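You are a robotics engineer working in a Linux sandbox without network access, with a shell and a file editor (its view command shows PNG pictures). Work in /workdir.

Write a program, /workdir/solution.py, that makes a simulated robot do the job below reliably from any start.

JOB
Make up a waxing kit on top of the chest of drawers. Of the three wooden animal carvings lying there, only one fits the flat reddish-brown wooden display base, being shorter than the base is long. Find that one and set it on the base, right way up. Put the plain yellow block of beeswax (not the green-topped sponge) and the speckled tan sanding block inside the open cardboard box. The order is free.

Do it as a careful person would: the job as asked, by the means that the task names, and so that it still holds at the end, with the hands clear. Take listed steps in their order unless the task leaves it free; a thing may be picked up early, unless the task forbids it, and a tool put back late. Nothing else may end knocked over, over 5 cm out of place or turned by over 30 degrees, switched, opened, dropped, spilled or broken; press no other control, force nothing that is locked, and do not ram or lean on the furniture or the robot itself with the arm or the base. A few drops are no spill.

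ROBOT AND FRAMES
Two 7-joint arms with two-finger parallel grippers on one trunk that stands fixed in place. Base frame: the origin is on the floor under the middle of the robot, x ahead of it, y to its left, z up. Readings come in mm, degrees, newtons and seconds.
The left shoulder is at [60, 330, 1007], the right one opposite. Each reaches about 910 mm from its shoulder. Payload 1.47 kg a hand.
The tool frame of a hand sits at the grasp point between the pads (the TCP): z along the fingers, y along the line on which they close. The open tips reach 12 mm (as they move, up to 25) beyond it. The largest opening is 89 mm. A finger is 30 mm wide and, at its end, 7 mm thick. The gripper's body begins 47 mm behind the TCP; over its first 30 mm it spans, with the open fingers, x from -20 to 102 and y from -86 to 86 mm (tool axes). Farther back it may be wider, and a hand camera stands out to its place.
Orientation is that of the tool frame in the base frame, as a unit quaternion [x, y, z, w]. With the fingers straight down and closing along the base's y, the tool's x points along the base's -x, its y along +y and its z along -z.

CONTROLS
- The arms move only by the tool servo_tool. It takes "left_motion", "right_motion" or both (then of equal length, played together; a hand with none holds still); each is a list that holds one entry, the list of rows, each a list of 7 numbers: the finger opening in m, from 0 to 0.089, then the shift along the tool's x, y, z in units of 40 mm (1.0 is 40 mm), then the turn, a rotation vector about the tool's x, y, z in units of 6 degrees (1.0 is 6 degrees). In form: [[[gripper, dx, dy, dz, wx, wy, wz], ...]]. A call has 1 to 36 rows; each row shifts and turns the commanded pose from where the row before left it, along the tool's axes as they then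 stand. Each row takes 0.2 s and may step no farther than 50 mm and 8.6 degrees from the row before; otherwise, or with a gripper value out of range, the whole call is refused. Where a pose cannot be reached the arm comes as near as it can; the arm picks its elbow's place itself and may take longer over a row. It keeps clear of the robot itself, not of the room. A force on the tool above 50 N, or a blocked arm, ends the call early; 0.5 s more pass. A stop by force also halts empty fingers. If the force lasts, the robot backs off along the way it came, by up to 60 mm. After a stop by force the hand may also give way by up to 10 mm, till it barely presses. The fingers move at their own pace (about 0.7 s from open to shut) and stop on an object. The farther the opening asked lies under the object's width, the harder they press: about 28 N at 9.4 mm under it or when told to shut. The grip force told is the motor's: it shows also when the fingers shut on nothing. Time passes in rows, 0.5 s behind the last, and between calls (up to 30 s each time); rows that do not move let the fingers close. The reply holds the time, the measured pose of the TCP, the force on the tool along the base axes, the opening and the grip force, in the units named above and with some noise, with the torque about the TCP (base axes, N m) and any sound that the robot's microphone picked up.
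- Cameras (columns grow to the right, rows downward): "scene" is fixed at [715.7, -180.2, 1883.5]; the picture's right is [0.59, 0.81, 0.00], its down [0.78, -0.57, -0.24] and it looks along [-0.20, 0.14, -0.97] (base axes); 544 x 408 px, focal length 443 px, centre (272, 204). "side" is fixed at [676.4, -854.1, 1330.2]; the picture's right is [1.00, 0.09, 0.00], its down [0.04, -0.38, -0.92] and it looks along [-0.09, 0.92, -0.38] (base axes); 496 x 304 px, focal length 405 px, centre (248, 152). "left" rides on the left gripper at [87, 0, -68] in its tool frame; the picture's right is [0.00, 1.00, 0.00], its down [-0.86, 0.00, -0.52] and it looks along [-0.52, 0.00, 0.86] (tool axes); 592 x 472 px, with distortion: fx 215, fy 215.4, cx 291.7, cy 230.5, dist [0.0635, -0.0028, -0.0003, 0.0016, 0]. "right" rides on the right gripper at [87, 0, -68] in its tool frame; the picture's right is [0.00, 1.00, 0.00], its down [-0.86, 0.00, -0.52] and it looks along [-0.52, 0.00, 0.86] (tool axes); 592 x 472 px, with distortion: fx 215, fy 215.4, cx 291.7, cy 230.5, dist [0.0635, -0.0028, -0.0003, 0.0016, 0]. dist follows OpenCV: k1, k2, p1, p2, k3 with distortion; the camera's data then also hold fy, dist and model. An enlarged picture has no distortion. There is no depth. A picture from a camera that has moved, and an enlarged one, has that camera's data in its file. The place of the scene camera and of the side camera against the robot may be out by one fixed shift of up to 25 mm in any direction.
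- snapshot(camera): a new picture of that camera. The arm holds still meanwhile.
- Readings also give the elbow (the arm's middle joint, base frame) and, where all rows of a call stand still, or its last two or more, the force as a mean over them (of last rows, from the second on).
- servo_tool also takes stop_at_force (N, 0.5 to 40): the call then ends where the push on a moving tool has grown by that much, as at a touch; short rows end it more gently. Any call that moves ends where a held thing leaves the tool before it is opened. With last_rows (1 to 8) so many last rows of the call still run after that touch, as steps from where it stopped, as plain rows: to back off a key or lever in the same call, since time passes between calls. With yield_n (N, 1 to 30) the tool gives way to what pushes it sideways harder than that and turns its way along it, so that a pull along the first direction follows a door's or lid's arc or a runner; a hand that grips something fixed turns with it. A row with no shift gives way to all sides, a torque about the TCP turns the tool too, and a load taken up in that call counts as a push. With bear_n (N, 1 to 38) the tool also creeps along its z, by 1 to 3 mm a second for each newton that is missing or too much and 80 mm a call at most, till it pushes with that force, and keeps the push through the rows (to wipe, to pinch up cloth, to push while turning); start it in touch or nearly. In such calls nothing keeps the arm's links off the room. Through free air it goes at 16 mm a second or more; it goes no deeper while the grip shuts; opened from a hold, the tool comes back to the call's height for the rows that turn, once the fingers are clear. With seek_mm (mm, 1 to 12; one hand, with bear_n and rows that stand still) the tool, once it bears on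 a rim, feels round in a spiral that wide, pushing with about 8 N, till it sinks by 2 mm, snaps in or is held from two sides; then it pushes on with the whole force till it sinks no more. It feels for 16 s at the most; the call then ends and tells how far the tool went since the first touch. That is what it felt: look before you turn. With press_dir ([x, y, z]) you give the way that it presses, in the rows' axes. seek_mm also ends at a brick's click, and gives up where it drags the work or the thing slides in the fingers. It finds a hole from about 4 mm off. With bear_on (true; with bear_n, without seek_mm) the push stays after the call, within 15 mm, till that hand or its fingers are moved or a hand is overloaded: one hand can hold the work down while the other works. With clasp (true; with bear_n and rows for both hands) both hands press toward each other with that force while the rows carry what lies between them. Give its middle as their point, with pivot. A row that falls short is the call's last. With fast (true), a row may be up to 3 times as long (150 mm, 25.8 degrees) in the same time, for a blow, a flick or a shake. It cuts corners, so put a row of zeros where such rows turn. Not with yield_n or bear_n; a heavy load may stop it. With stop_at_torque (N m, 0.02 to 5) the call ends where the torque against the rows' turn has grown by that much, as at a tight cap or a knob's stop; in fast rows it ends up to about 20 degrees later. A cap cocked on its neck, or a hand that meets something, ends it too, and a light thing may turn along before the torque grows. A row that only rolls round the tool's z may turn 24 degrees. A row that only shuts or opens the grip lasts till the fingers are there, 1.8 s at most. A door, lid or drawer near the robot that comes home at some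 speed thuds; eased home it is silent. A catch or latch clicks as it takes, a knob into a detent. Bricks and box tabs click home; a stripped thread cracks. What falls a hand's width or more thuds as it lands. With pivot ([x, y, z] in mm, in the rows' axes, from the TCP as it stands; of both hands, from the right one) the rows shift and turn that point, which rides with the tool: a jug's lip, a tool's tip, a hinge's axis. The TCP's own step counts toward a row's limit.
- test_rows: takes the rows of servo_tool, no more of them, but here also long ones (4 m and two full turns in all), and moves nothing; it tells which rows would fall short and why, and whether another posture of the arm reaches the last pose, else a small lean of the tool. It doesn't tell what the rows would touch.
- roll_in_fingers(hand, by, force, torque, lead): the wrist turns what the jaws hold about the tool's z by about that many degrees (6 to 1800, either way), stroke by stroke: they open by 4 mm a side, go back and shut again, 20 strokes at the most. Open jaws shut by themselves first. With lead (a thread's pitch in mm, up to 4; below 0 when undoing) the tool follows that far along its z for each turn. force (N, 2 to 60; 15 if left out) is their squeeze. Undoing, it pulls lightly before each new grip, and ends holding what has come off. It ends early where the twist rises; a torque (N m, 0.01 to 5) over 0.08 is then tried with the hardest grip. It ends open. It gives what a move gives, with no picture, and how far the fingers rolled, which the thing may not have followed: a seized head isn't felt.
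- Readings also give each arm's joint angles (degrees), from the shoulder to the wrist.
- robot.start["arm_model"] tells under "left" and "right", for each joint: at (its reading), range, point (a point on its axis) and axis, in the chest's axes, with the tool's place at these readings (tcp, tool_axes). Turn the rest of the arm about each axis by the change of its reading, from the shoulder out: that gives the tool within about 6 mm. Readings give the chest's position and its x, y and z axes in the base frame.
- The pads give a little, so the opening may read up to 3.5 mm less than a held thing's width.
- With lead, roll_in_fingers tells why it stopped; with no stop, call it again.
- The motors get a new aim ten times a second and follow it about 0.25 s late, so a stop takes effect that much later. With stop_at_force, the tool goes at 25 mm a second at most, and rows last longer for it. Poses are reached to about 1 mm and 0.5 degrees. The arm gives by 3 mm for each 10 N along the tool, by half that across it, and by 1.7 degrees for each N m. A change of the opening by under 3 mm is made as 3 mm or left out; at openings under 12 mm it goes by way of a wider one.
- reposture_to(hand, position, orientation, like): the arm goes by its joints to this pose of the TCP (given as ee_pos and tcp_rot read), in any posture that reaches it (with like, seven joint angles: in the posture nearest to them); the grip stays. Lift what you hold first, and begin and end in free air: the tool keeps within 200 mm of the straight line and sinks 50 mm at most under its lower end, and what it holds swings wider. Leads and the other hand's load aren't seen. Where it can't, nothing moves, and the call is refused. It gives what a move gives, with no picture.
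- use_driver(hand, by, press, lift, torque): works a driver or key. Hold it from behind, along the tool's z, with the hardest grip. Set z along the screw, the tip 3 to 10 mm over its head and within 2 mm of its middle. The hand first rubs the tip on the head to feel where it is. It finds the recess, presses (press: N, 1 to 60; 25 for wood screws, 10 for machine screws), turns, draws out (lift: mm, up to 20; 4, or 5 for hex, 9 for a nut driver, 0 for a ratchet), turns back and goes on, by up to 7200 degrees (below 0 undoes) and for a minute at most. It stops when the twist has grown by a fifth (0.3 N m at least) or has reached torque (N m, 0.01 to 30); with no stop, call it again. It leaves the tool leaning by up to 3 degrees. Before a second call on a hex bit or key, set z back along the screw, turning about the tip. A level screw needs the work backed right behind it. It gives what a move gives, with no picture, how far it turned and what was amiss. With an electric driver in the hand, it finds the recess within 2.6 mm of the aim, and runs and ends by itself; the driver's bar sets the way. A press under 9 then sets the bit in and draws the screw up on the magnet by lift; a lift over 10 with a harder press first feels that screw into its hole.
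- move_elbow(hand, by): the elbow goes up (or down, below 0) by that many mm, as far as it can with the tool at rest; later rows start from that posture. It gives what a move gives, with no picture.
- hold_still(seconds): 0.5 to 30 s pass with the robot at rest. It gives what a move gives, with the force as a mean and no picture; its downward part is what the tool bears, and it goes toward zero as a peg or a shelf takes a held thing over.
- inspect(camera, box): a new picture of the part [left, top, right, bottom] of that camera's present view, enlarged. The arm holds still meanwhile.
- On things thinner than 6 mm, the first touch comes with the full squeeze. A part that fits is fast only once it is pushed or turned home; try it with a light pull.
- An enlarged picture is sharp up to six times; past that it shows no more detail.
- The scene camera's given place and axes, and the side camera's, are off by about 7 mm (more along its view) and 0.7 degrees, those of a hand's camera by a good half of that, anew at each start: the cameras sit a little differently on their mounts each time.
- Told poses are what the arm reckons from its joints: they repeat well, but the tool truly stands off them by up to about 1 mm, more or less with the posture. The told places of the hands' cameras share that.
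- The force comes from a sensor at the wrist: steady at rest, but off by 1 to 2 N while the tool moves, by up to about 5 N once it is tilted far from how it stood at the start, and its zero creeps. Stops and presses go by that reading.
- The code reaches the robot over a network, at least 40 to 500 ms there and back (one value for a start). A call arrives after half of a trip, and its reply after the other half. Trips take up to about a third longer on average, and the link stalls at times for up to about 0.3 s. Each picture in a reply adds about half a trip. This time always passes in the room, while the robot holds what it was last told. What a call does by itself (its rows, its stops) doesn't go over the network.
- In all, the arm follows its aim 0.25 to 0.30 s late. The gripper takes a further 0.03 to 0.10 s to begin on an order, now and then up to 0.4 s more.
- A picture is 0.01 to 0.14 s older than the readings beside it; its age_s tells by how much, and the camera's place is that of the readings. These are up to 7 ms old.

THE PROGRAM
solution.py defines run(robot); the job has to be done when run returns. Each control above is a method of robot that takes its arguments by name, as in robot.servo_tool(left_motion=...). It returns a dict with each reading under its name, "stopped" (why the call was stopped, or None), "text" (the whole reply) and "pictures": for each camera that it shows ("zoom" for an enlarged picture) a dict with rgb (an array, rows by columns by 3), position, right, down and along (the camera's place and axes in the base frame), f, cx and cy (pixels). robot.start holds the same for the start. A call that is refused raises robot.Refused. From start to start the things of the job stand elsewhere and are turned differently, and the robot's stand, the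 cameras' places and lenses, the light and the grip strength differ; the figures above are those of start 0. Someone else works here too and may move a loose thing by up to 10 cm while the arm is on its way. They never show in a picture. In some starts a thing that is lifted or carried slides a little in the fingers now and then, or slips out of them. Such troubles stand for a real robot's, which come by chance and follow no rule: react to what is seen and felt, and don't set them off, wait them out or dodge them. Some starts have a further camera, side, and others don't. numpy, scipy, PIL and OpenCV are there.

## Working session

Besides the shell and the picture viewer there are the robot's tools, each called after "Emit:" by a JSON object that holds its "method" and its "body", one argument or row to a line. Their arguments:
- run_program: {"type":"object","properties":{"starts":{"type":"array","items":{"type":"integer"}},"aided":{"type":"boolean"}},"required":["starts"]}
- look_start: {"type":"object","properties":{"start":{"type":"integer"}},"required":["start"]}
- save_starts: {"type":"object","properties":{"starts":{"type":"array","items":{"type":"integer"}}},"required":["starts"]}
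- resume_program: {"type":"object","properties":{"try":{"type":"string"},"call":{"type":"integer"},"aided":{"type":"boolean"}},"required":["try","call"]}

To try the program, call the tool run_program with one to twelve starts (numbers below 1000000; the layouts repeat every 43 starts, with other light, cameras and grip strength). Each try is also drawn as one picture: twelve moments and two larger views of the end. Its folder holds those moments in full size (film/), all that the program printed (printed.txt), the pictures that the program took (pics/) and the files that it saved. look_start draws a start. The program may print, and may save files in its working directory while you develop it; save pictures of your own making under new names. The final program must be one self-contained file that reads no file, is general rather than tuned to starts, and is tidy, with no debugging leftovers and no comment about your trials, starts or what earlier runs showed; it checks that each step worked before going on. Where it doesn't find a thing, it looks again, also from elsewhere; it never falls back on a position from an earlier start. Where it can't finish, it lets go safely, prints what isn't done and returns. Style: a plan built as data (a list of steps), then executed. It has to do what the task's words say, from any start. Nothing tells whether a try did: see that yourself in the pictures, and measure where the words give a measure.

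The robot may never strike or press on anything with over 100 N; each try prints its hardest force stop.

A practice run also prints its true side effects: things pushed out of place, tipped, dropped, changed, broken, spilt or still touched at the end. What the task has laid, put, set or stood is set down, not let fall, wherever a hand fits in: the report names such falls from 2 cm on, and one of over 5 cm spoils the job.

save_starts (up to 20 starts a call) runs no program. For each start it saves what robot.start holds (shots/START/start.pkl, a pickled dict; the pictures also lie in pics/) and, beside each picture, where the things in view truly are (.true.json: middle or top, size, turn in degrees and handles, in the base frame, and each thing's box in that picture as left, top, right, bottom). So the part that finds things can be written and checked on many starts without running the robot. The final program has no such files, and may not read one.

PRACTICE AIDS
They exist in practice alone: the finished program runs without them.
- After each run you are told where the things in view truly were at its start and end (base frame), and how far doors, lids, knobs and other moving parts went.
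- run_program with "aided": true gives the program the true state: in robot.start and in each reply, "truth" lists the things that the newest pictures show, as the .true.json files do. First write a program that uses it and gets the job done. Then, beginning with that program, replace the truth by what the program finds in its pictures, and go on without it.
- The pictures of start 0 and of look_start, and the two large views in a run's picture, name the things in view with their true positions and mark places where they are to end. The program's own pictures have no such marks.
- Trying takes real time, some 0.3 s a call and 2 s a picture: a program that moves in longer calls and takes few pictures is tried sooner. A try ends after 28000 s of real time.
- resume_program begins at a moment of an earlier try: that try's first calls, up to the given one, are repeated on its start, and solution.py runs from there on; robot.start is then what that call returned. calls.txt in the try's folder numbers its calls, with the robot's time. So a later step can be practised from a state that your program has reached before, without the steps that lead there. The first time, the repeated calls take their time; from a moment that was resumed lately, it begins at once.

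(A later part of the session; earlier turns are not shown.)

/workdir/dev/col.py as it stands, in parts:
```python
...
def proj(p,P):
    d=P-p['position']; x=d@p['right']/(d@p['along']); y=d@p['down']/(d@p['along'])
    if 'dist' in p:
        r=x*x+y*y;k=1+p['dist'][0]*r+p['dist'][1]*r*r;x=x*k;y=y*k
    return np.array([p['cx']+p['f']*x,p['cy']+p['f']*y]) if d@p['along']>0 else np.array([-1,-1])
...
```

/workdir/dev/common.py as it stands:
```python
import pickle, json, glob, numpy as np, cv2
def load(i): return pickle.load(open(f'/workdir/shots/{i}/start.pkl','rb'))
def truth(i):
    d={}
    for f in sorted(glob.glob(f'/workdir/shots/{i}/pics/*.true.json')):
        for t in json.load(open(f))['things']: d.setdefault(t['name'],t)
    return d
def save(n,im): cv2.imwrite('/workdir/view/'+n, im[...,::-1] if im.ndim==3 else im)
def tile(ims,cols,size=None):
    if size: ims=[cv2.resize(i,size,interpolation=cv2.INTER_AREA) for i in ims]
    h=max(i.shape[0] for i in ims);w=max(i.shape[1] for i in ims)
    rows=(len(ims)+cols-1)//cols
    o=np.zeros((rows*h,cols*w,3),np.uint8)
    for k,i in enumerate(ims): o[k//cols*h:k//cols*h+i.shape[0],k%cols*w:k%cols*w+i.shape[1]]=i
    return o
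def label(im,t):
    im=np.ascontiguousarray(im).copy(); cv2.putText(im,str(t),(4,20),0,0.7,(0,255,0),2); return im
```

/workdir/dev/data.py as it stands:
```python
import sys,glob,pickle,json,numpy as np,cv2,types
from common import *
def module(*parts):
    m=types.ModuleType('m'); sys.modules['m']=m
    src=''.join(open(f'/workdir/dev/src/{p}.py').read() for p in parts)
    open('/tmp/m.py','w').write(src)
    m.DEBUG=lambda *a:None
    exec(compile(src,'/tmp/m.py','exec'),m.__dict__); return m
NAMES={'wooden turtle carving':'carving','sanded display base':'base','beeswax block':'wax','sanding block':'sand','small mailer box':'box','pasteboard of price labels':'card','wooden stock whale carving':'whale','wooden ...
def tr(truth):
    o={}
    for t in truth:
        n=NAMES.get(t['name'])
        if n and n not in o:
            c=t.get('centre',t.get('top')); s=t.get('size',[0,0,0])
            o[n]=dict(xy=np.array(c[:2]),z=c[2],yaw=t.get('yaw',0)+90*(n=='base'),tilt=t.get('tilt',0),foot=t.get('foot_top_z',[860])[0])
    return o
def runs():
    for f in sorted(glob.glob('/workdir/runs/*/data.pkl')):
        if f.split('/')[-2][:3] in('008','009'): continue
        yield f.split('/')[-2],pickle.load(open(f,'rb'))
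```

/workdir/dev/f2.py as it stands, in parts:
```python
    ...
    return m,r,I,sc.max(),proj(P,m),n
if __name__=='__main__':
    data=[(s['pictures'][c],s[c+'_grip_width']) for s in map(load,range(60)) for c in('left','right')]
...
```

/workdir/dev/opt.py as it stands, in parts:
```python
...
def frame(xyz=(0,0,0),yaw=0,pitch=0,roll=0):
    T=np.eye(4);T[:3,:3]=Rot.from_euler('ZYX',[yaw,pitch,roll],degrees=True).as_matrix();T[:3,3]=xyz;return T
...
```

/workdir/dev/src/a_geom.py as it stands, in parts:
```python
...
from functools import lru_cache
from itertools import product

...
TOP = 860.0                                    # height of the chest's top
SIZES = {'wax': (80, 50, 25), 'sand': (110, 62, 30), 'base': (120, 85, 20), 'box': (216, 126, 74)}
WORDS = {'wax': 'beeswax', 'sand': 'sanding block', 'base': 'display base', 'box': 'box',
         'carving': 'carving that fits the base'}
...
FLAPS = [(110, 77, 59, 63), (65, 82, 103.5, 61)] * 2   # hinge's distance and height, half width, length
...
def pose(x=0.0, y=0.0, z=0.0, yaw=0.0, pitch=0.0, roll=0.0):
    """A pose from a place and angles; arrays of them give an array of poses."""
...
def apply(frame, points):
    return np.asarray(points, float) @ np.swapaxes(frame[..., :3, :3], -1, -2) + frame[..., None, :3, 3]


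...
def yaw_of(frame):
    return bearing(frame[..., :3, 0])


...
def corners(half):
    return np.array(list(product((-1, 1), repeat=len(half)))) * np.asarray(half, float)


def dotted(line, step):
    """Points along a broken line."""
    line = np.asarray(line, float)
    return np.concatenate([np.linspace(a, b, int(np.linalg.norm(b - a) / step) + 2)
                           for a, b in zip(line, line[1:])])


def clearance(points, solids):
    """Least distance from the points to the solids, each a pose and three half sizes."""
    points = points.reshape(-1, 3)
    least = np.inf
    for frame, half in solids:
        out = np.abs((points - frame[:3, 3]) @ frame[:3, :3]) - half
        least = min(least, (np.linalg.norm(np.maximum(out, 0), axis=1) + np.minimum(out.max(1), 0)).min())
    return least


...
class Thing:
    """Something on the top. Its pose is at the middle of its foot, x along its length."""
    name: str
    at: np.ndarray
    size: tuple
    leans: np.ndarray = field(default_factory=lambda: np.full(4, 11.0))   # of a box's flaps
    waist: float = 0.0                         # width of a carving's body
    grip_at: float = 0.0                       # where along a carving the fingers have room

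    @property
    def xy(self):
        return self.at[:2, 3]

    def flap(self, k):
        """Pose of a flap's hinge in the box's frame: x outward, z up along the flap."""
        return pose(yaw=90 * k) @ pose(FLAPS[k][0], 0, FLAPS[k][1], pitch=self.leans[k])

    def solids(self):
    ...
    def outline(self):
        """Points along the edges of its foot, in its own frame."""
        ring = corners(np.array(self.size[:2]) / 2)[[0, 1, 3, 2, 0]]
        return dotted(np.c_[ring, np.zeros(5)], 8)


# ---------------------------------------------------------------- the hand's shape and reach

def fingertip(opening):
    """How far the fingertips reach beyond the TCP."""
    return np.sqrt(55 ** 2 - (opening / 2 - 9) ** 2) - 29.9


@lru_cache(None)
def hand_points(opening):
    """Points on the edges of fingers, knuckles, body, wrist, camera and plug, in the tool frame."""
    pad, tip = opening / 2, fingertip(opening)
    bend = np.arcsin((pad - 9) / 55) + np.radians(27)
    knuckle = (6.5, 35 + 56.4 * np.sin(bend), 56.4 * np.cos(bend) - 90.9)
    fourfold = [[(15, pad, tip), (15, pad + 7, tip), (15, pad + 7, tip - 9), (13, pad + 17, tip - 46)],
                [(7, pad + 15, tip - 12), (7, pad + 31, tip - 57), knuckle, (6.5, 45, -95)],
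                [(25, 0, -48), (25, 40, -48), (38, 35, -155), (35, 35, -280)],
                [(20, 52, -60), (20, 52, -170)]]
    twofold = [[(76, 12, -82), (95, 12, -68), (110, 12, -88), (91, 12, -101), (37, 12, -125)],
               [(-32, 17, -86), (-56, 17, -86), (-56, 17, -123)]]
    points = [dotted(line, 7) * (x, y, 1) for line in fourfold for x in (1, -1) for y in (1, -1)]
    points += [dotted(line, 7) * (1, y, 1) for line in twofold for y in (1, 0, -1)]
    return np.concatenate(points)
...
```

View /workdir/view/g.png

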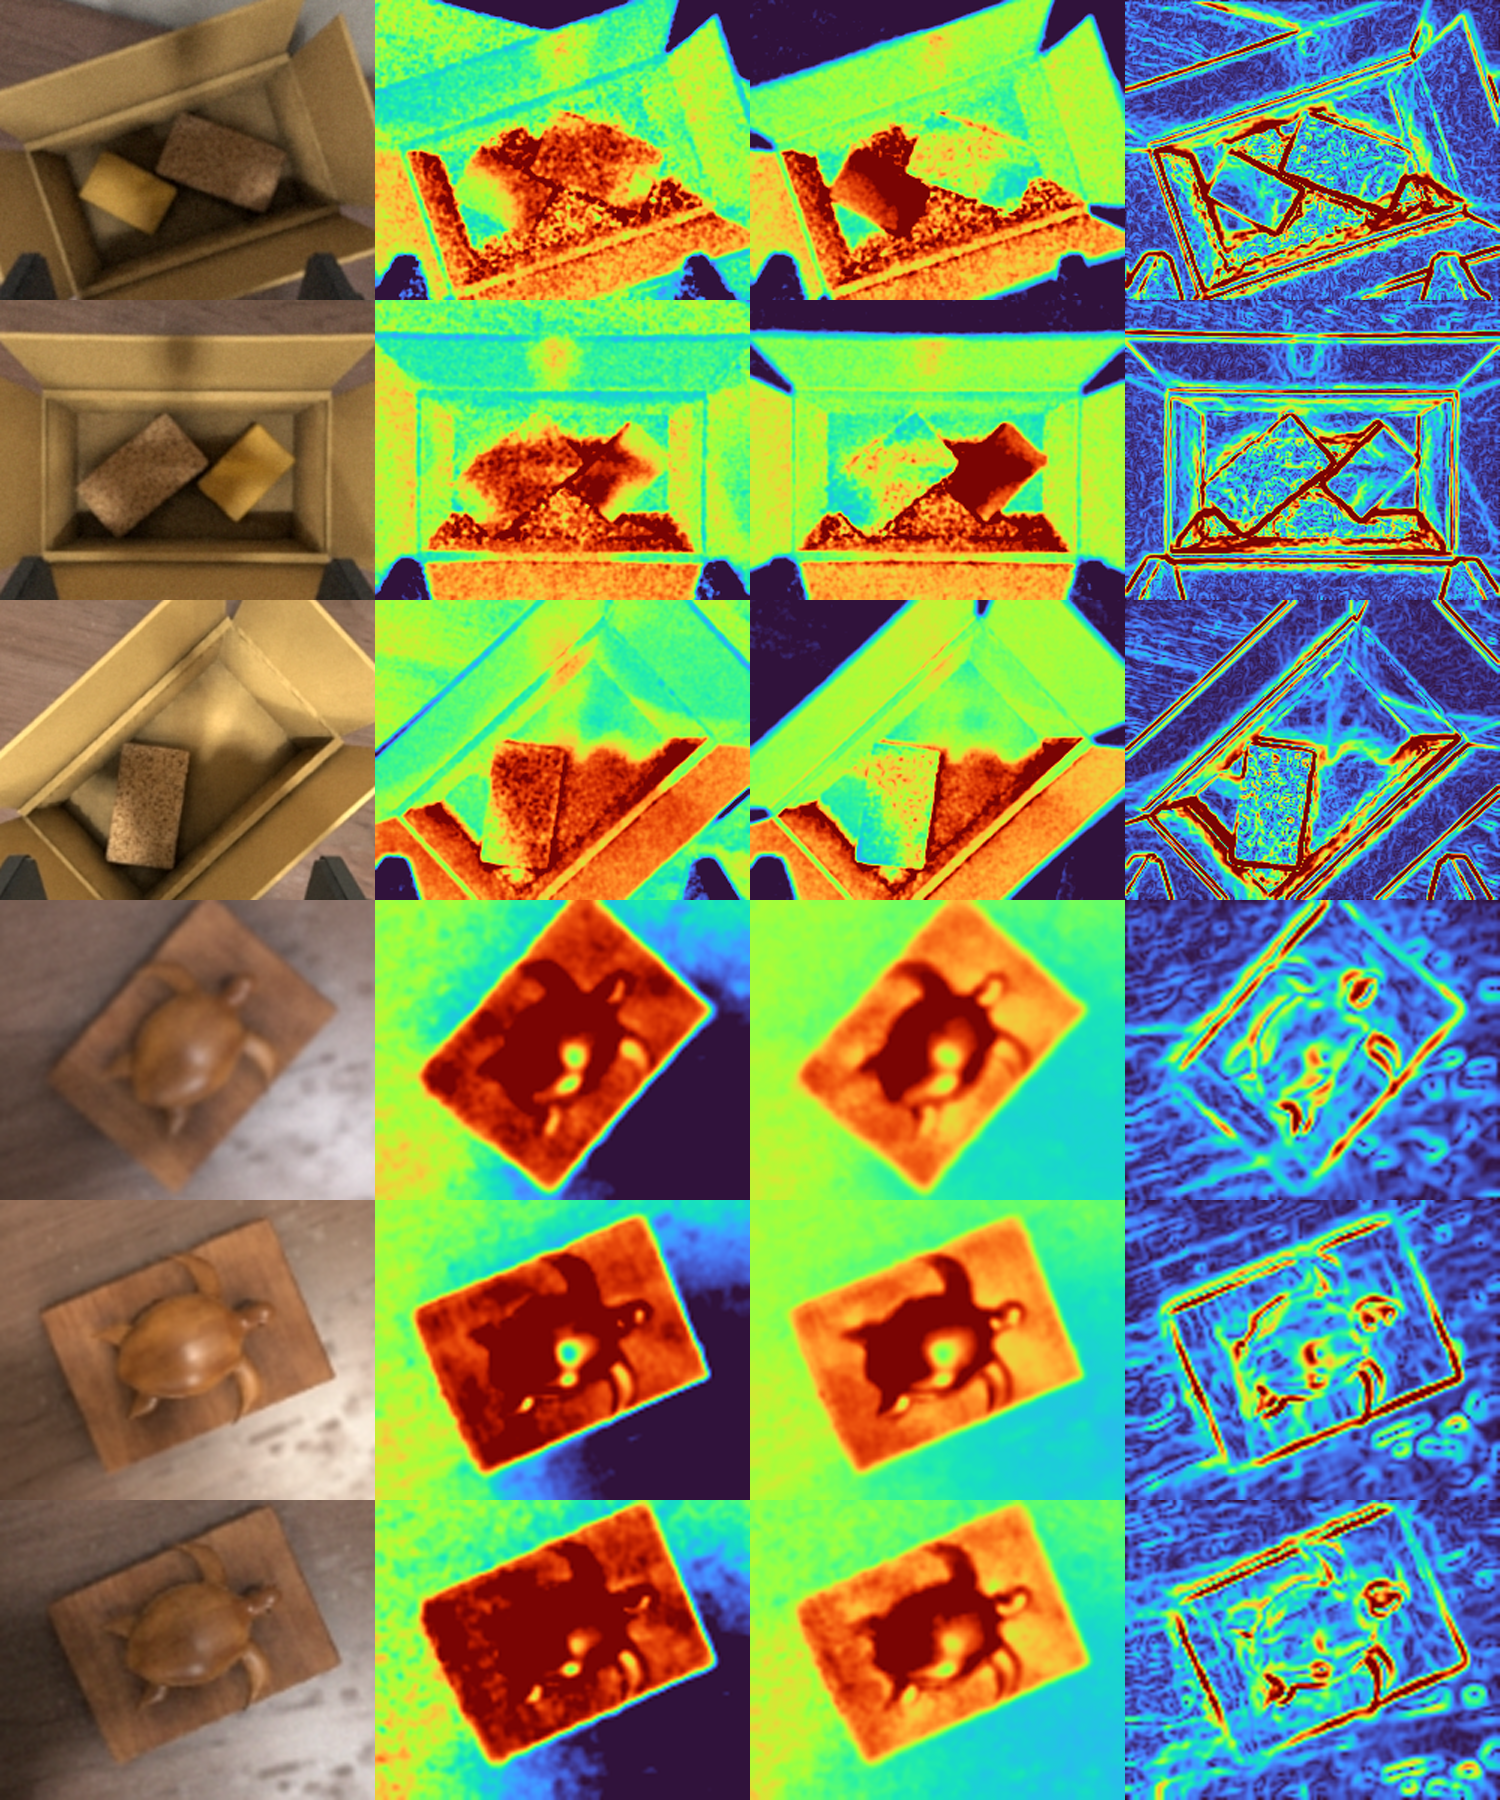

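```bash
cd /workdir/dev/src; cat > b_see.py <<'EOF'


# ---------------------------------------------------------------- pictures

def undistorted(picture):
    """The picture as a pinhole camera would give it, and a mask of the part that holds data."""
    rgb = np.dstack([picture['rgb'], np.ones(picture['rgb'].shape[:2])]).astype(np.float32)
    if 'dist' in picture:
        f, cx, cy = picture['f'], picture['cx'], picture['cy']
        lens, pinhole = (np.array([[f, 0, cx], [0, fy, cy], [0, 0, 1]]) for fy in (picture['fy'], f))
        rgb = cv2.undistort(rgb, lens, np.array(picture['dist']), None, pinhole)
    return rgb[..., :3], rgb[..., 3] > 0.99


def project(picture, camera, points):
    local = (points - camera[:3, 3]) @ camera[:3, :3]
    pixels = local[..., :2] / np.maximum(local[..., 2:], 1) * picture['f'] + (picture['cx'], picture['cy'])
    return np.clip(pixels, -2e4, 2e4)


def at_pixels(image, pixels):
    """The image's values at the nearest pixels; its border stands for all that lies beyond."""
    columns = np.clip(pixels[..., 0] + 0.5, 0, image.shape[1] - 1).astype(int)
    return image[np.clip(pixels[..., 1] + 0.5, 0, image.shape[0] - 1).astype(int), columns]


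def grown(mask, by):
    return cv2.dilate(mask.astype(np.uint8), cv2.getStructuringElement(cv2.MORPH_ELLIPSE, (2 * by + 1,) * 2)) > 0


def normals(pixels, pixels_ahead):
    along = pixels_ahead - pixels
    return along[:, ::-1] * (1, -1) / (np.linalg.norm(along, axis=1, keepdims=True) + 1e-9)


def align(image, pixels_of, normal, start, spread, reaches, least_step):
    """Fit parameters so that model points lie where the image falls off along their normals.

    Returns the parameters and, for each point, whether it ends on such an edge.
    """
    def fall(pixels):
        return np.subtract(*(ndimage.map_coordinates(image, np.moveaxis(pixels + side * normal[:, None], -1, 0)[::-1],
                                                     order=1, mode='nearest') for side in (-0.8, 0.8)))

    values, spread = np.array(start, float), np.array(spread, float)
    for reach in reaches:
        pixels, shifts = pixels_of(values), np.arange(-reach, reach + 0.01, 0.25)
        steps = fall(pixels[:, None] + shifts[:, None] * normal[:, None])
        peak = np.maximum(steps - 0.6 * steps.max(1, keepdims=True), 0) + 1e-9
        miss, found = peak @ shifts / peak.sum(1), steps.max(1) > least_step
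        jacobian = np.array([((pixels_of(values + 0.01 * unit) - pixels) * normal).sum(1) / 0.01
                             for unit in np.eye(len(values))]).T
        change = np.zeros(len(values))
        for scale in (reach, reach / 2, reach / 4, 0.5, 0.5):
            weight = found / (1 + ((miss - jacobian @ change) / scale) ** 2) / 0.6 ** 2
            change = np.linalg.solve(jacobian.T @ (jacobian * weight[:, None]) + np.diag(spread ** -2),
                                     jacobian.T @ (weight * miss) - (values - start) / spread ** 2)
        values = values + change
    return values, found & (np.abs(miss - jacobian @ change) < 1.2)


def camera_mount(picture, opening):
    """The pose of a hand's camera in the tool frame, found from where it sees the fingers."""
    edges = [((-9, 0, 10.29), (9, 0, 10.29), 8), ((-14.15, 0, -19), (-14.15, 0, 6), 8),
             ((14, 2.6, 11.59), (14, 5.6, 11.59), 4), ((15.5, 7.47, 7), (15.5, 7.47, -2), 5),
             ((7, 14.81, -5), (7, 14.81, -19), 7)]
    points = np.concatenate([np.linspace(a, b, count) for a, b, count in edges]) + (0, opening / 2, 0)
    ahead = points + np.concatenate([np.tile(np.subtract(b, a) / 100, (count, 1)) for a, b, count in edges])
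    points, ahead = np.r_[points, ahead * (1, -1, 1)], np.r_[ahead, points * (1, -1, 1)]
    nominal = pose(86.8, 0, -68, pitch=-31.13) @ pose(yaw=90)

    def mount(error):
        return pose(*error[:3]) @ nominal @ pose(0, 0, 0, *error[3:])

    normal = -normals(project(picture, nominal, points), project(picture, nominal, ahead))
    bright = cv2.GaussianBlur(undistorted(picture)[0].max(2), (0, 0), 0.6) + 10
    shifts = np.array(list(product(np.arange(-15, 15.1, 1.5), repeat=3)))
    pixels = project(picture, nominal, points - shifts[:, None])
    contrast = np.log(at_pixels(bright, pixels - 2.5 * normal) / at_pixels(bright, pixels + 2.5 * normal))
    shift = shifts[np.clip(-contrast, -0.7, 0.7).mean(1).argmax()]
    error, _ = align(-bright, lambda error: project(picture, mount(error), points), normal,
                     np.r_[shift, 0, 0, 0], (8, 8, 8, 0.25, 0.25, 0.25), (6, 4, 3, 2, 2), 6)
    return mount(error)


@dataclass
class Look:
    """How a thing stands out. Colours are log(R/G), log(G/B) and log(G), less those of the bare top."""
    edge: tuple                                # the mix of them that is higher on the thing than round it
    low: tuple                                 # the bounds of its colour
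    high: tuple


LOOKS = {'box': Look((0, 1, 0), (-0.15, 0.12, -2), (0.35, 2, 2)),
         'labels': Look((-0.8, 0.5, 0.3), (-0.45, -0.35, -0.2), (-0.07, 0.45, 2)),
         'base': Look((0.3, 0.8, 0), (0.06, 0.1, -1), (0.45, 0.6, 0.6)),
         'wax': Look((0, 1, 0), (-0.4, 0.3, -0.6), (0.15, 2, 2)),
         'sand': Look((0, 1, 0.1), (-0.25, 0.05, -0.4), (0.15, 0.45, 2))}


class View:
    """A picture with its camera's pose, as colours relative to the bare top."""

    def __init__(self, picture, camera=None, hiding=()):
        if camera is None:
            camera = np.eye(4)
            camera[:3] = np.array([picture[key] for key in ('right', 'down', 'along', 'position')]).T
        self.picture, self.camera = picture, camera
        rgb, data = undistorted(picture)
        self.clipped = rgb[..., 0] > 245
        light = np.log(cv2.GaussianBlur(rgb, (0, 0), 0.9) + 4)
        colour = np.dstack([light[..., 0] - light[..., 1], light[..., 1] - light[..., 2], light[..., 1]])
        self.seen = ~grown(~np.pad(data[1:-1, 1:-1], 1), 3) & ~grown(self.cover(hiding), 5)
        smooth = cv2.GaussianBlur(colour, (0, 0), 2)
        tint = smooth - np.percentile(smooth[data], 15, axis=0)
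        wood = self.seen & (tint[..., 0] > 0.12) & (tint[..., 1] < 0.1 + 0.6 * tint[..., 0])
        bare = np.median(smooth[wood], 0) if wood.sum() > 500 else np.median(smooth[data], 0)
        self.colour, self.smooth = colour - bare, smooth - bare

    def pixels(self, points):
        return project(self.picture, self.camera, points)

    def on_level(self, pixels, height):
        """Where the rays through these pixels meet a level plane."""
        rays = (pixels - (self.picture['cx'], self.picture['cy'])) / self.picture['f']
        rays = np.c_[rays, np.ones(len(rays))] @ self.camera[:3, :3].T
        return self.camera[:2, 3] + rays[:, :2] * (height - self.camera[2, 3]) / np.minimum(rays[:, 2:], -0.05)

    def cover(self, parts):
        """The mask of what these convex parts, each given by points, cover in the picture."""
        mask = np.zeros(self.picture['rgb'].shape[:2], np.uint8)
        for points in parts:
            points = points[(points - self.camera[:3, 3]) @ self.camera[:3, 2] > 5]
            if len(points) > 2:
                hull = cv2.convexHull(np.round(self.pixels(points) * 8).astype(np.int32))
                cv2.fillConvexPoly(mask, hull, 1, shift=3)
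        return mask > 0

    def silhouette(self, *things):
        return self.cover(part for thing in things for part in thing.parts())

    def free_of(self, things):
        return self.seen & ~grown(self.silhouette(*things), 2)

    def shows(self, thing, free):
        """The share of a thing's foot that is in plain view."""
        return at_pixels(free, self.pixels(apply(thing.at, thing.outline()))).mean()

    # -- the top

    def top_points(self):
        """The outline of the largest patch that has the top's colour, in the base frame."""
        bare = self.seen & (np.abs(self.smooth[..., 0]) < 0.08) & (np.abs(self.smooth[..., 1]) < 0.11)
        bare = grown(~grown(~bare, 3), 4)
        outlines = cv2.findContours(bare.astype(np.uint8), cv2.RETR_EXTERNAL, cv2.CHAIN_APPROX_SIMPLE)[0]
        if not outlines:
            return np.zeros((0, 2))
        return self.on_level(max(outlines, key=cv2.contourArea)[:, 0].astype(float), TOP)

    # -- things of known shape

    def has_colour(self, name, colours):
        return ((colours > LOOKS[name].low) & (colours < LOOKS[name].high)).all(-1)

    def search(self, model, places, free):
        """The few poses among the places at which a thing's rims best match the picture."""
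        coarse = 1.7 if model.name == 'box' else 1.0
        image = np.where(free, self.colour @ np.float32(LOOKS[model.name].edge), np.nan)
        middles = self.pixels(np.c_[places, np.full(len(places), TOP + model.size[2])])
        places = places[self.has_colour(model.name, at_pixels(self.smooth, middles)) & at_pixels(free, middles)]
        rims = np.array([model.rims(-5 * coarse), model.rims(5 * coarse)])
        turns = np.arange(0, 180, 7.5 / coarse)
        scores = np.zeros((len(turns), len(places)))
        for row, turn in zip(scores, turns):
            points = (rims @ pose(yaw=turn)[:3, :3].T + (0, 0, TOP)) + np.c_[places, 0 * places[:, 0]][:, None, None, None]
            inside, outside = np.moveaxis(at_pixels(image, self.pixels(points)).min(2), 1, 0)
            contrast = np.clip((inside - outside) / 0.17, -0.3, 1)
            row[:] = np.nansum(contrast, 1) / np.maximum(np.isfinite(contrast).sum(1), 0.7 * contrast.shape[1])
        best = []
        while len(best) < 3 and scores.size and scores.max() > 0.35:
            turn, place = np.unravel_index(scores.argmax(), scores.shape)
            best.append(replace(model, at=pose(*places[place], TOP, turns[turn])))
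            scores[:, np.linalg.norm(places - places[place], axis=1) < 20] = 0
        return best

    def refine(self, thing, free):
        """Fit a thing's silhouette to the picture. Returns it and the share of it that matches."""
        image = (self.colour @ np.float32(LOOKS[thing.name].edge)).astype(np.float32)
        scale = self.picture['f'] / np.linalg.norm(thing.at[:3, 3] + (0, 0, thing.size[2]) - self.camera[:3, 3])
        spread = (30, 30, 20) + (3, 3, 3, 3) * (thing.name == 'box')

        def moved(change):
            return replace(thing, at=thing.at @ pose(*change[:2], 0, change[2]),
                           leans=thing.leans + (change[3:] if len(change) > 3 else 0))

        change = np.zeros(len(spread))
        for reaches in ((np.clip(9 * scale, 4, 14), 4), (3, 2)):
            pixels, ahead = (self.pixels(points) for points in moved(change).edge_points())
            normal, covered = normals(pixels, ahead), self.silhouette(moved(change))
            normal[at_pixels(covered, pixels + 2 * normal)] *= -1
            on_rim = ~at_pixels(covered, pixels + 1.3 * normal) & ~at_pixels(covered, pixels + 4 * normal)
            on_rim &= at_pixels(covered, pixels - 1.3 * normal)
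            used = on_rim & at_pixels(free, pixels + 3 * normal) & at_pixels(free, pixels - 3 * normal)
            if used.sum() < 0.3 * max(on_rim.sum(), 20):
                return thing, 0.0
            thing, change = moved(change), np.zeros(len(spread))
            change, matched = align(image, lambda change: self.pixels(moved(change).edge_points()[0][used]),
                                    normal[used], change, spread, reaches, 0.035)
        thing = moved(change)
        return thing, matched.sum() / max(used.sum(), 0.6 * on_rim.sum()) * self.colour_fits(thing, free)

    def colour_fits(self, thing, free):
        """Whether the upper face has the thing's colour; glare can bleach all but its dark specks."""
        face = self.cover([apply(thing.at, thing.rims(-4)[1])]) & free
        if face.sum() < 20:
            return False
        if thing.name == 'sand':
            dull = self.colour[face][np.argsort(self.colour[face][:, 2])[:face.sum() // 4]]
            if np.median(dull[:, 0]) < -0.11:
                return False
        return self.has_colour(thing.name, self.smooth[face]).mean() > 0.5

    def trace(self, outline, poses, signed=False):
        """The pose at which a closed outline lies best on edges of the picture, and how well."""
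        outward = normals(outline[:, :2], np.roll(outline[:, :2], -1, 0))
        outward *= np.sign(((outline[:, :2] - outline[:, :2].mean(0)) * outward).sum())
        pair = [self.pixels(apply(poses, outline + side * np.c_[outward, 0 * outward[:, 0]])) for side in (-2.5, 2.5)]
        step = (at_pixels(self.colour, pair[0]) - at_pixels(self.colour, pair[1])) * at_pixels(self.seen, pair[1])[..., None]
        step = ndimage.uniform_filter1d(step, 3, axis=1, mode='wrap')
        strength = step[..., 1] / 0.07 if signed else np.linalg.norm(step * (3, 2, 1), axis=-1) / 0.35
        scores = np.clip(strength, -0.5, 1).mean(1)
        return poses[scores.argmax()], scores.max()

    # -- things of any shape

    def blobs(self, top, known):
        """Masks of the patches on the top that are neither bare nor known things."""
        area = self.cover([apply(top.at, top.rims(25).reshape(-1, 3))]) & self.free_of(known)
        warm = self.colour[..., :2] @ np.float32((0.4, 0.8))
        bare = (area & (np.abs(self.colour[..., 0]) < 0.25) & ~grown(warm > 0.1, 3)).astype(np.float32)
        local = cv2.GaussianBlur(warm * bare, (0, 0), 10) / (cv2.GaussianBlur(bare, (0, 0), 10) + 0.02)
        mask = area & ((warm - np.minimum(local, 0) > 0.15) & (self.colour[..., 0] > -0.08) | (self.colour[..., 0] < -0.4))
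        labels, count = ndimage.label(ndimage.binary_fill_holes(~grown(~grown(mask, 2), 2)))
        sizes = np.bincount(labels.ravel())
        return [labels == k for k in range(1, count + 1) if sizes[k] > 60]

    def footprint(self, blob, height):
        outline = max(cv2.findContours(blob.astype(np.uint8), cv2.RETR_EXTERNAL, cv2.CHAIN_APPROX_NONE)[0], key=len)
        return self.on_level(outline[:, 0].astype(float), TOP + height)

    def as_carving(self, blob):
        """The blob as a wooden carving, measured along its axis of symmetry, or None."""
        outline = self.footprint(blob, CARVING_HEIGHT * 0.4)
        if np.median(self.colour[blob][:, 0]) < 0.04 or not 45 < np.ptp(outline, axis=0).max() < 200:
            return None
        centre, middle = outline.mean(0), 110
        plan = cv2.fillPoly(np.zeros((2 * middle + 1,) * 2, np.uint8), [np.round(outline - centre + middle).astype(np.int32)], 1)
        depth = cv2.distanceTransform(plan, cv2.DIST_L2, 5)
        if depth.max() < 12:
            return None
        core = np.argwhere(depth > 0.6 * depth.max())[:, ::-1].mean(0)

        def symmetry(turn):
            turned = cv2.warpAffine(plan, cv2.getRotationMatrix2D(tuple(core), turn, 1) + np.c_[np.zeros((2, 2)), middle - core], plan.shape)
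            return (turned & turned[::-1]).sum()

        body = pose(*(centre + core - middle), TOP, max(np.arange(0, 180, 1.5), key=symmetry))
        local = apply(np.linalg.inv(body), np.c_[outline, np.full(len(outline), TOP)])
        if -local[:, 0].min() > local[:, 0].max():
            body, local = body @ pose(yaw=180), local * (-1, -1, 1)
        ahead = (local[:, 0].min() + local[:, 0].max()) / 2
        size = (np.ptp(local[:, 0]), 2 * np.abs(local[:, 1]).max(), CARVING_HEIGHT)
        return Thing('carving', body @ pose(x=ahead), size, waist=2 * float(depth.max()), grip_at=-ahead - 3,
                     shape=local - (ahead, 0, 0))


def rectangle(name, points, height):
    """The smallest rectangular thing that holds the points."""
    centre, size, turn = cv2.minAreaRect(np.float32(points))
    return Thing(name, pose(*centre, TOP, turn + 90 * (size[0] < size[1])), (max(size), min(size), height))


def hand_parts(tool, opening):
    """The fingers and the body of a hand as convex parts, for hiding them in its camera's picture."""
    pad, tip = opening / 2, fingertip(opening)
    finger = [(x, pad + y, tip + z) for x in (-15, 15) for y, z in ((0, 0), (8, 0), (0, -40), (16, -12), (19, -48))]
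    knuckle = [(x, y, z) for x in (-13, 13) for y, z in ((pad + 3, tip - 40), (pad + 20, tip - 30), (pad + 50, tip - 70), (5, -70))]
    body = [(x, y, z) for x, z in ((26, -47), (34, -85), (-25, -47)) for y in (-55, 55)]
    return [apply(tool, np.multiply(part, (1, side, 1))) for part in (finger, knuckle) for side in (1, -1)] + [apply(tool, body)]
EOF
python3 - <<'EOF'
s=open('a_geom.py').read()
s=s.replace("""SIZES = {'wax': (80, 50, 25), 'sand': (110, 62, 30), 'base': (120, 85, 20), 'box': (216, 126, 74)}
""","""SIZES = {'box': (216, 126, 74), 'labels': (110, 70, 1), 'base': (120, 85, 20),
         'wax': (80, 50, 25), 'sand': (110, 62, 30)}
CARVING_HEIGHT = 24.0
""")
s=s.replace("""    grip_at: float = 0.0                       # where along a carving the fingers have room
""","""    grip_at: float = 0.0                       # where along a carving the fingers have room
    shape: np.ndarray = None                   # a carving's outline, in its own frame
""")
s=s.replace("""        return dotted(np.c_[ring, np.zeros(5)], 8)
""","""        return dotted(np.c_[ring, np.zeros(5)], 8)

    def parts(self):
        \"\"\"The corners of its convex parts.\"\"\"
        whole = apply(self.at @ pose(z=self.size[2] / 2), corners(np.array(self.size) / 2))
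        return [whole] + [apply(frame, corners(half)) for frame, half in self.solids()[1:]]

    def rims(self, outward):
        \"\"\"Matching points round its foot and round its upper edge, set outward by so much.\"\"\"
        foot, upper = [], []
        for k in range(4):
            along = np.linspace(-0.85, 0.85, 9 if k % 2 else 6) * self.size[1 - k % 2] / 2
            edge = np.c_[np.full_like(along, outward), along, 0 * along]
            side = pose(yaw=90 * k) @ pose(x=self.size[k % 2] / 2)
            foot.append(apply(side, edge))
            upper.append(apply(self.flap(k) @ pose(z=FLAPS[k][3]) if self.name == 'box'
                               else side @ pose(z=self.size[2]), edge))
        return np.array([np.concatenate(foot), np.concatenate(upper)])

    def edge_points(self):
        \"\"\"Points on all its edges and, for each, a point a little farther along that edge.\"\"\"
        lines = [apply(frame, edge_lines(tuple(half))) for frame, half in self.solids()]
        return np.concatenate(lines, axis=1)
""")
s=s.replace('''def clearance(points, solids):''','''@lru_cache(None)
def edge_lines(half):
    points, ahead = [], []
    for a, b in combinations(corners(half), 2):
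        length = np.linalg.norm(b - a)
        if np.count_nonzero(b - a) == 1 and length > 12:
            on_edge = a + (b - a) / length * np.linspace(4, length - 4, int(length / 6))[:, None]
            points.append(on_edge)
            ahead.append(on_edge + (b - a) / length)
    return np.array([np.concatenate(points), np.concatenate(ahead)])


def clearance(points, solids):''')
s=s.replace("from itertools import product","from itertools import combinations, product")
open('a_geom.py','w').write(s)
EOF
cd ..; cat > t_cal.py <<'EOF'
from data import *
import time,f2
M=module('a_geom','b_see')
f2.SEG[:5]=[[[-9,0,10.29],[9,0,10.29]], [[-14.15,0,-19],[-14.15,0,6]], [[14,2.6,11.59],[14,5.6,11.59]], [[15.5,7.47,7],[15.5,7.47,-2]], [[7,14.81,-5],[7,14.81,-19]]]
D=[]
for i in range(0,60,2):
    s=load(i)
    for h in('left','right'):
        t=time.time();m=M.camera_mount(s['pictures'][h],s[h+'_grip_width']);t=time.time()-t
        o=f2.cal(s['pictures'][h],s[h+'_grip_width'],np.zeros((6,3)),5)[0]
        D.append(m[:3,3]-f2.MOUNT-o[:3])
print(t,np.abs(D).max(0),np.mean(D,0),m)
EOF
python3 t_cal.py
```

```text
0.07930374145507812 [21.48689964 21.00493838 19.44791223] [ 1.14457975 -3.59822222  2.54404417] [[-1.57160198e-04 -8.55927346e-01 -5.17096078e-01  1.01910253e+02]
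 [ 9.99999919e-01  5.75839703e-05 -3.99244722e-04 -5.95602076e+00]
 [ 3.71500920e-04 -5.17096099e-01  8.55927267e-01 -5.78287096e+01]
 [ 0.00000000e+00  0.00000000e+00  0.00000000e+00  1.00000000e+00]]
```

```bash
cd /workdir/dev; sed -i 's/normal = -normals(project/normal = normals(project/' src/b_see.py; python3 t_cal.py | head -1
cat > t_fit.py <<'EOF'
from data import *
import time,collections
M=module('a_geom','b_see')
def view(d,e,mounts):
    if e['hand']=='scene': return M.View(e['pic'])
    p=e['pic']; cam=np.eye(4); cam[:3]=np.array([p[k] for k in('right','down','along','position')]).T
    hid=M.hand_parts(e['at'],e['width'])
    if e['load']:
        n,tool=e['load']; size=M.SIZES.get(n,(86,89,24))
        hid+=M.Thing(n,e['at']@np.linalg.inv(tool),size).parts()
    return M.View(p,e['at']@mounts[e['hand']],hid)
def mounts_of(d): return {h:M.camera_mount(d['start']['pictures'][h],d['start'][h+'_grip_width']) for h in('left','right')}
if __name__=='__main__':
  E=collections.defaultdict(list); rng=np.random.default_rng(0)
  for r,d in runs():
    mounts=mounts_of(d)
    for i,e in enumerate(d['data']):
        if e['hand']=='scene': continue
        v=view(d,e,mounts); t=tr(e['truth'])
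        if 'card' in t: t['labels']=t['card']
        T={n:M.Thing(n,M.pose(*o['xy'],860,o['yaw']+90*(n=='labels')),M.SIZES[n]) for n,o in t.items() if n in M.SIZES and o['foot']<862}
        for n,th in T.items():
            free=v.free_of([T['box']] if n!='box' and 'box' in T else [])
            if v.shows(th,free)<.6: continue
            st=M.replace(th,at=th.at@M.pose(*rng.normal(0,2.5,2),0,rng.normal(0,2)))
            f,sc=v.refine(st,free); q=np.linalg.inv(th.at)@f.at
            tag=n+('*' if e['name']==n else '')+('h' if e['at'][2,3]>1070 else 'l')
            E[tag].append([*(f.xy-th.xy),M.yaw_of(q),sc,*f.leans])
            if e['name']==n and (sc<.7 or np.hypot(*q[:2,3])>3): print(r,i,n,np.round(E[tag][-1],1))
  for k in sorted(E):
    a=np.array(E[k]); g=a[a[:,3]>.55]
    print('%-9s %3d/%3d'%(k,len(g),len(a)),'mean',g[:,:3].mean(0).round(1),'rms',np.sqrt((g[:,:3]**2).mean(0)).round(1),'max',abs(g[:,:3]).max(0).round(1),np.percentile(a[:,3],[0,10,50]).round(2),(g[:,4:].mean(0).round(1),g[:,4:].std(0).round(1)) if 'box' in k else '')
EOF
time python3 t_fit.py
```

```text
0.07113146781921387 [0.04769438 0.09816493 0.07469281] [-0.00093371  0.00204248  0.00531123] [[-4.49417468e-03 -8.56059810e-01 -5.16857237e-01  8.10258410e+01]
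010_start0 15 wax [-0.7  0.2  3.2  0.6 11.  11.  11.  11. ]
010_start0 18 wax [-2.8  0.7 -0.3  0.7 11.  11.  11.  11. ]
010_start0 21 box [-2.6  2.9  0.6  0.8 11.5 10.2  9.8 17.1]
011_start1 21 box [-4.  -0.5  0.1  0.9 16.5 10.8  6.2 12.1]
011_start20 9 wax [ 0.2 -0.2  1.   0.5 11.  11.  11.  11. ]
011_start20 11 wax [-0.6 -1.5  0.1  0.7 11.  11.  11.  11. ]
011_start20 12 box [ 0.5  3.2 -0.9  0.8 11.6  9.4 14.7 16.2]
011_start20 14 sand [ 2.5 -1.  -1.   0.7 11.  11.  11.  11. ]
011_start31 9 box [ 2.7  1.4 -0.1  0.8 12.6 13.5  8.6 15.7]
011_start31 10 wax [-0.5  1.1  0.   0.6 11.  11.  11.  11. ]
011_start31 11 wax [ 0.8  0.1  0.   0.7 11.  11.  11.  11. ]
011_start31 12 box [ 2.8  1.4 -0.1  0.8 12.7 13.7  8.7 15.4]
011_start31 15 sand [ 2.5  0.5 -0.8  0.7 11.  11.  11.  11. ]
011_start31 17 box [ 0.7 -0.7  0.5  0.6 10.3 11.  11.  10.3]
011_start47 23 box [ 2.7 -1.6  0.6  0.7  9.1 12.2  7.5 12.8]
011_start9 13 box [ 1.2 -3.  -0.2  0.9 10.4 11.2 13.2 16.9]
base*h     18/ 18 mean [1.5 1.2 0. ] rms [1.6 1.4 0.3] max [2.2 2.2 0.6] [0.92 0.93 0.96] 
baseh      50/ 50 mean [1.5 0.7 0.1] rms [2.2 2.1 0.6] max [4.8 5.  1.4] [0.6  0.78 0.98] 
basel      16/ 16 mean [1.1 0.8 0.1] rms [1.7 2.2 0.7] max [4.8 6.2 2. ] [0.66 0.73 0.86] 
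box*h      25/ 25 mean [ 0.7 -0.1  0.1] rms [1.2 1.2 0.3] max [2.8 3.  0.6] [0.76 0.8  0.85] (array([12.2, 11.5,  8.7, 15.2]), array([1.7, 1.4, 2.2, 1.5]))
box*l      10/ 10 mean [-0.1  0.3  0.1] rms [1.9 1.9 0.5] max [4.  3.2 0.9] [0.62 0.69 0.76] (array([11.4, 11.4,  9. , 15.4]), array([2. , 1.5, 2.8, 4.2]))
boxh       51/ 52 mean [ 0.1  0.6 -0.4] rms [2.3 2.3 1.1] max [6.  4.3 3.3] [0.   0.67 0.78] (array([11.1, 11.1,  9.1, 13. ]), array([2.1, 2.5, 2.6, 3.4]))/workdir/dev/t_fit.py:32: RuntimeWarning: Mean of empty slice.
  print('%-9s %3d/%3d'%(k,len(g),len(a)),'mean',g[:,:3].mean(0).round(1),'rms',np.sqrt((g[:,:3]**2).mean(0)).round(1),'max',abs(g[:,:3]).max(0).round(1),np.percentile(a[:,3],[0,10,50]).round(2),(g[:,4:].mean(0).round(1),g[:,4:].std(0).round(1)) if 'box' in k else '')
numpy/_core/_methods.py:136: RuntimeWarning: invalid value encountered in divide
  ret = um.true_divide(
Traceback (most recent call last):
  File "/workdir/dev/t_fit.py", line 32, in <module>
    print('%-9s %3d/%3d'%(k,len(g),len(a)),'mean',g[:,:3].mean(0).round(1),'rms',np.sqrt((g[:,:3]**2).mean(0)).round(1),'max',abs(g[:,:3]).max(0).round(1),np.percentile(a[:,3],[0,10,50]).round(2),(g[:,4:].mean(0).round(1),g[:,4:].std(0).round(1)) if 'box' in k else '')
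                                                                                                                              ~~~~~~~~~~~~~~~~^^^
ValueError: zero-size array to reduction operation maximum which has no identity

real	0m12.561s
user	0m12.144s
sys	0m0.676s
```

```bash
cd /workdir/dev; python3 - <<'EOF'
s=open('t_fit.py').read()
s=s.replace("g=a[a[:,3]>.55]\n","g=a[a[:,3]>.5]\n    if not len(g): print(k,len(a)); continue\n")
s=s.replace("E[tag].append([*(f.xy-th.xy),","E[tag].append([*((f.xy-th.xy)@M.pose(yaw=M.yaw_of(e['at']))[:2,:2]),")
s=s.replace("if e['name']==n and (sc<.7 or np.hypot(*q[:2,3])>3): print","if e['name']==n and (sc<.55 or np.hypot(*q[:2,3])>4): print")
open('t_fit.py','w').write(s)
EOF
python3 t_fit.py; cat > t_show.py <<'EOF'
from t_fit import *
R=dict(runs()); ims=[]
for a in sys.argv[1:]:
    r,i,n=a.split(':'); d=R[r]; e=d['data'][int(i)]; v=view(d,e,mounts_of(d)); o=tr(e['truth'])['card' if n=='labels' else n]
    th=M.Thing(n,M.pose(*o['xy'],860,o['yaw']+90*(n=='labels')),M.SIZES[n]); f,sc=v.refine(th,v.seen)
    im=M.undistorted(e['pic'])[0].astype(np.uint8); im[~v.seen]=im[~v.seen]//2+[0,0,90]
    c=v.pixels(f.at[:3,3]+[0,0,20]); w=min(230,215*max(f.size)*(.7+.6*(n=='box'))/(v.camera[2,3]-880)); k=300/w
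    A=np.array([[k,0,300-k*c[0]],[0,k,300-k*c[1]]]); im=cv2.warpAffine(im,A,(600,600),flags=cv2.INTER_CUBIC)
    for u in v.pixels(f.edge_points()[0]): cv2.circle(im,tuple(np.round(A@np.r_[u,1]).astype(int).tolist()),1,(0,255,0),-1)
    ims.append(label(im,f'{a} {sc:.2f}'))
save('g.png',tile(ims,3))
EOF
python3 t_show.py 010_start0:15:wax 011_start20:9:wax 011_start31:15:sand 011_start1:21:box 011_start31:17:box 010_start0:14:box
```

```text
011_start20 9 wax [ 0.1 -0.2  1.   0.5 11.  11.  11.  11. ]
base*h     18/ 18 mean [1.1 1.5 0. ] rms [1.2 1.7 0.3] max [2.  2.7 0.6] [0.92 0.93 0.96] 
baseh      50/ 50 mean [1.4 0.6 0.1] rms [2.2 2.2 0.6] max [4.5 4.7 1.4] [0.6  0.78 0.98] 
basel      16/ 16 mean [0.3 0.  0.1] rms [2.5 1.1 0.7] max [7.7 2.  2. ] [0.66 0.73 0.86] 
box*h      25/ 25 mean [ 0.6 -0.3  0.1] rms [1.1 1.2 0.3] max [3.  3.2 0.6] [0.76 0.8  0.85] (array([12.2, 11.5,  8.7, 15.2]), array([1.7, 1.4, 2.2, 1.5]))
box*l      10/ 10 mean [1.7 0.6 0.1] rms [2.  1.8 0.5] max [4.  3.9 0.9] [0.62 0.69 0.76] (array([11.4, 11.4,  9. , 15.4]), array([2. , 1.5, 2.8, 4.2]))
boxh       51/ 52 mean [-0.   0.6 -0.4] rms [2.2 2.4 1.1] max [5.8 4.3 3.3] [0.   0.67 0.78] (array([11.1, 11.1,  9.1, 13. ]), array([2.1, 2.5, 2.6, 3.4]))
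boxl 1
labelsh    53/ 53 mean [ 1.1 -0.3  0. ] rms [1.8 1.5 0.4] max [5.  5.  0.9] [0.53 0.66 0.83] 
labelsl    13/ 13 mean [ 0.6 -0.2  0.1] rms [1.5 0.9 0.5] max [2.8 1.9 1. ] [0.53 0.56 0.63] 
sand*h     11/ 11 mean [ 0.8 -0.  -0.3] rms [1.4 1.  0.7] max [2.5 2.  1.1] [0.68 0.69 0.74] 
sand*l      8/  8 mean [ 0.4  0.2 -0.2] rms [0.7 0.8 0.7] max [1.5 1.8 1. ] [0.76 0.78 0.81] 
sandh      21/ 22 mean [ 1.2 -1.  -0.5] rms [1.8 2.4 1.3] max [5.  8.8 3.5] [0.48 0.58 0.9 ] 
sandl       4/  6 mean [ 0.7 -1.3  0.2] rms [1.  1.7 0.8] max [1.3 2.7 1.1] [0.   0.25 0.73] 
wax*h       9/ 10 mean [-0.3  0.4  0.6] rms [1.  1.3 1.3] max [2.6 2.1 3.2] [0.46 0.59 0.68] 
wax*l       7/  7 mean [-0.1 -0.4 -0.1] rms [0.7 0.6 0.4] max [1.2 0.9 0.7] [0.7  0.75 0.83] 
waxh       48/ 48 mean [ 0.9 -1.5  0. ] rms [1.8 2.8 1.5] max [3.6 7.4 5.7] [0.51 0.8  0.92] 
waxl        6/  7 mean [0.1 0.4 0.5] rms [1.  1.6 0.7] max [2.  2.1 1.6] [0.   0.46 0.82] 
```

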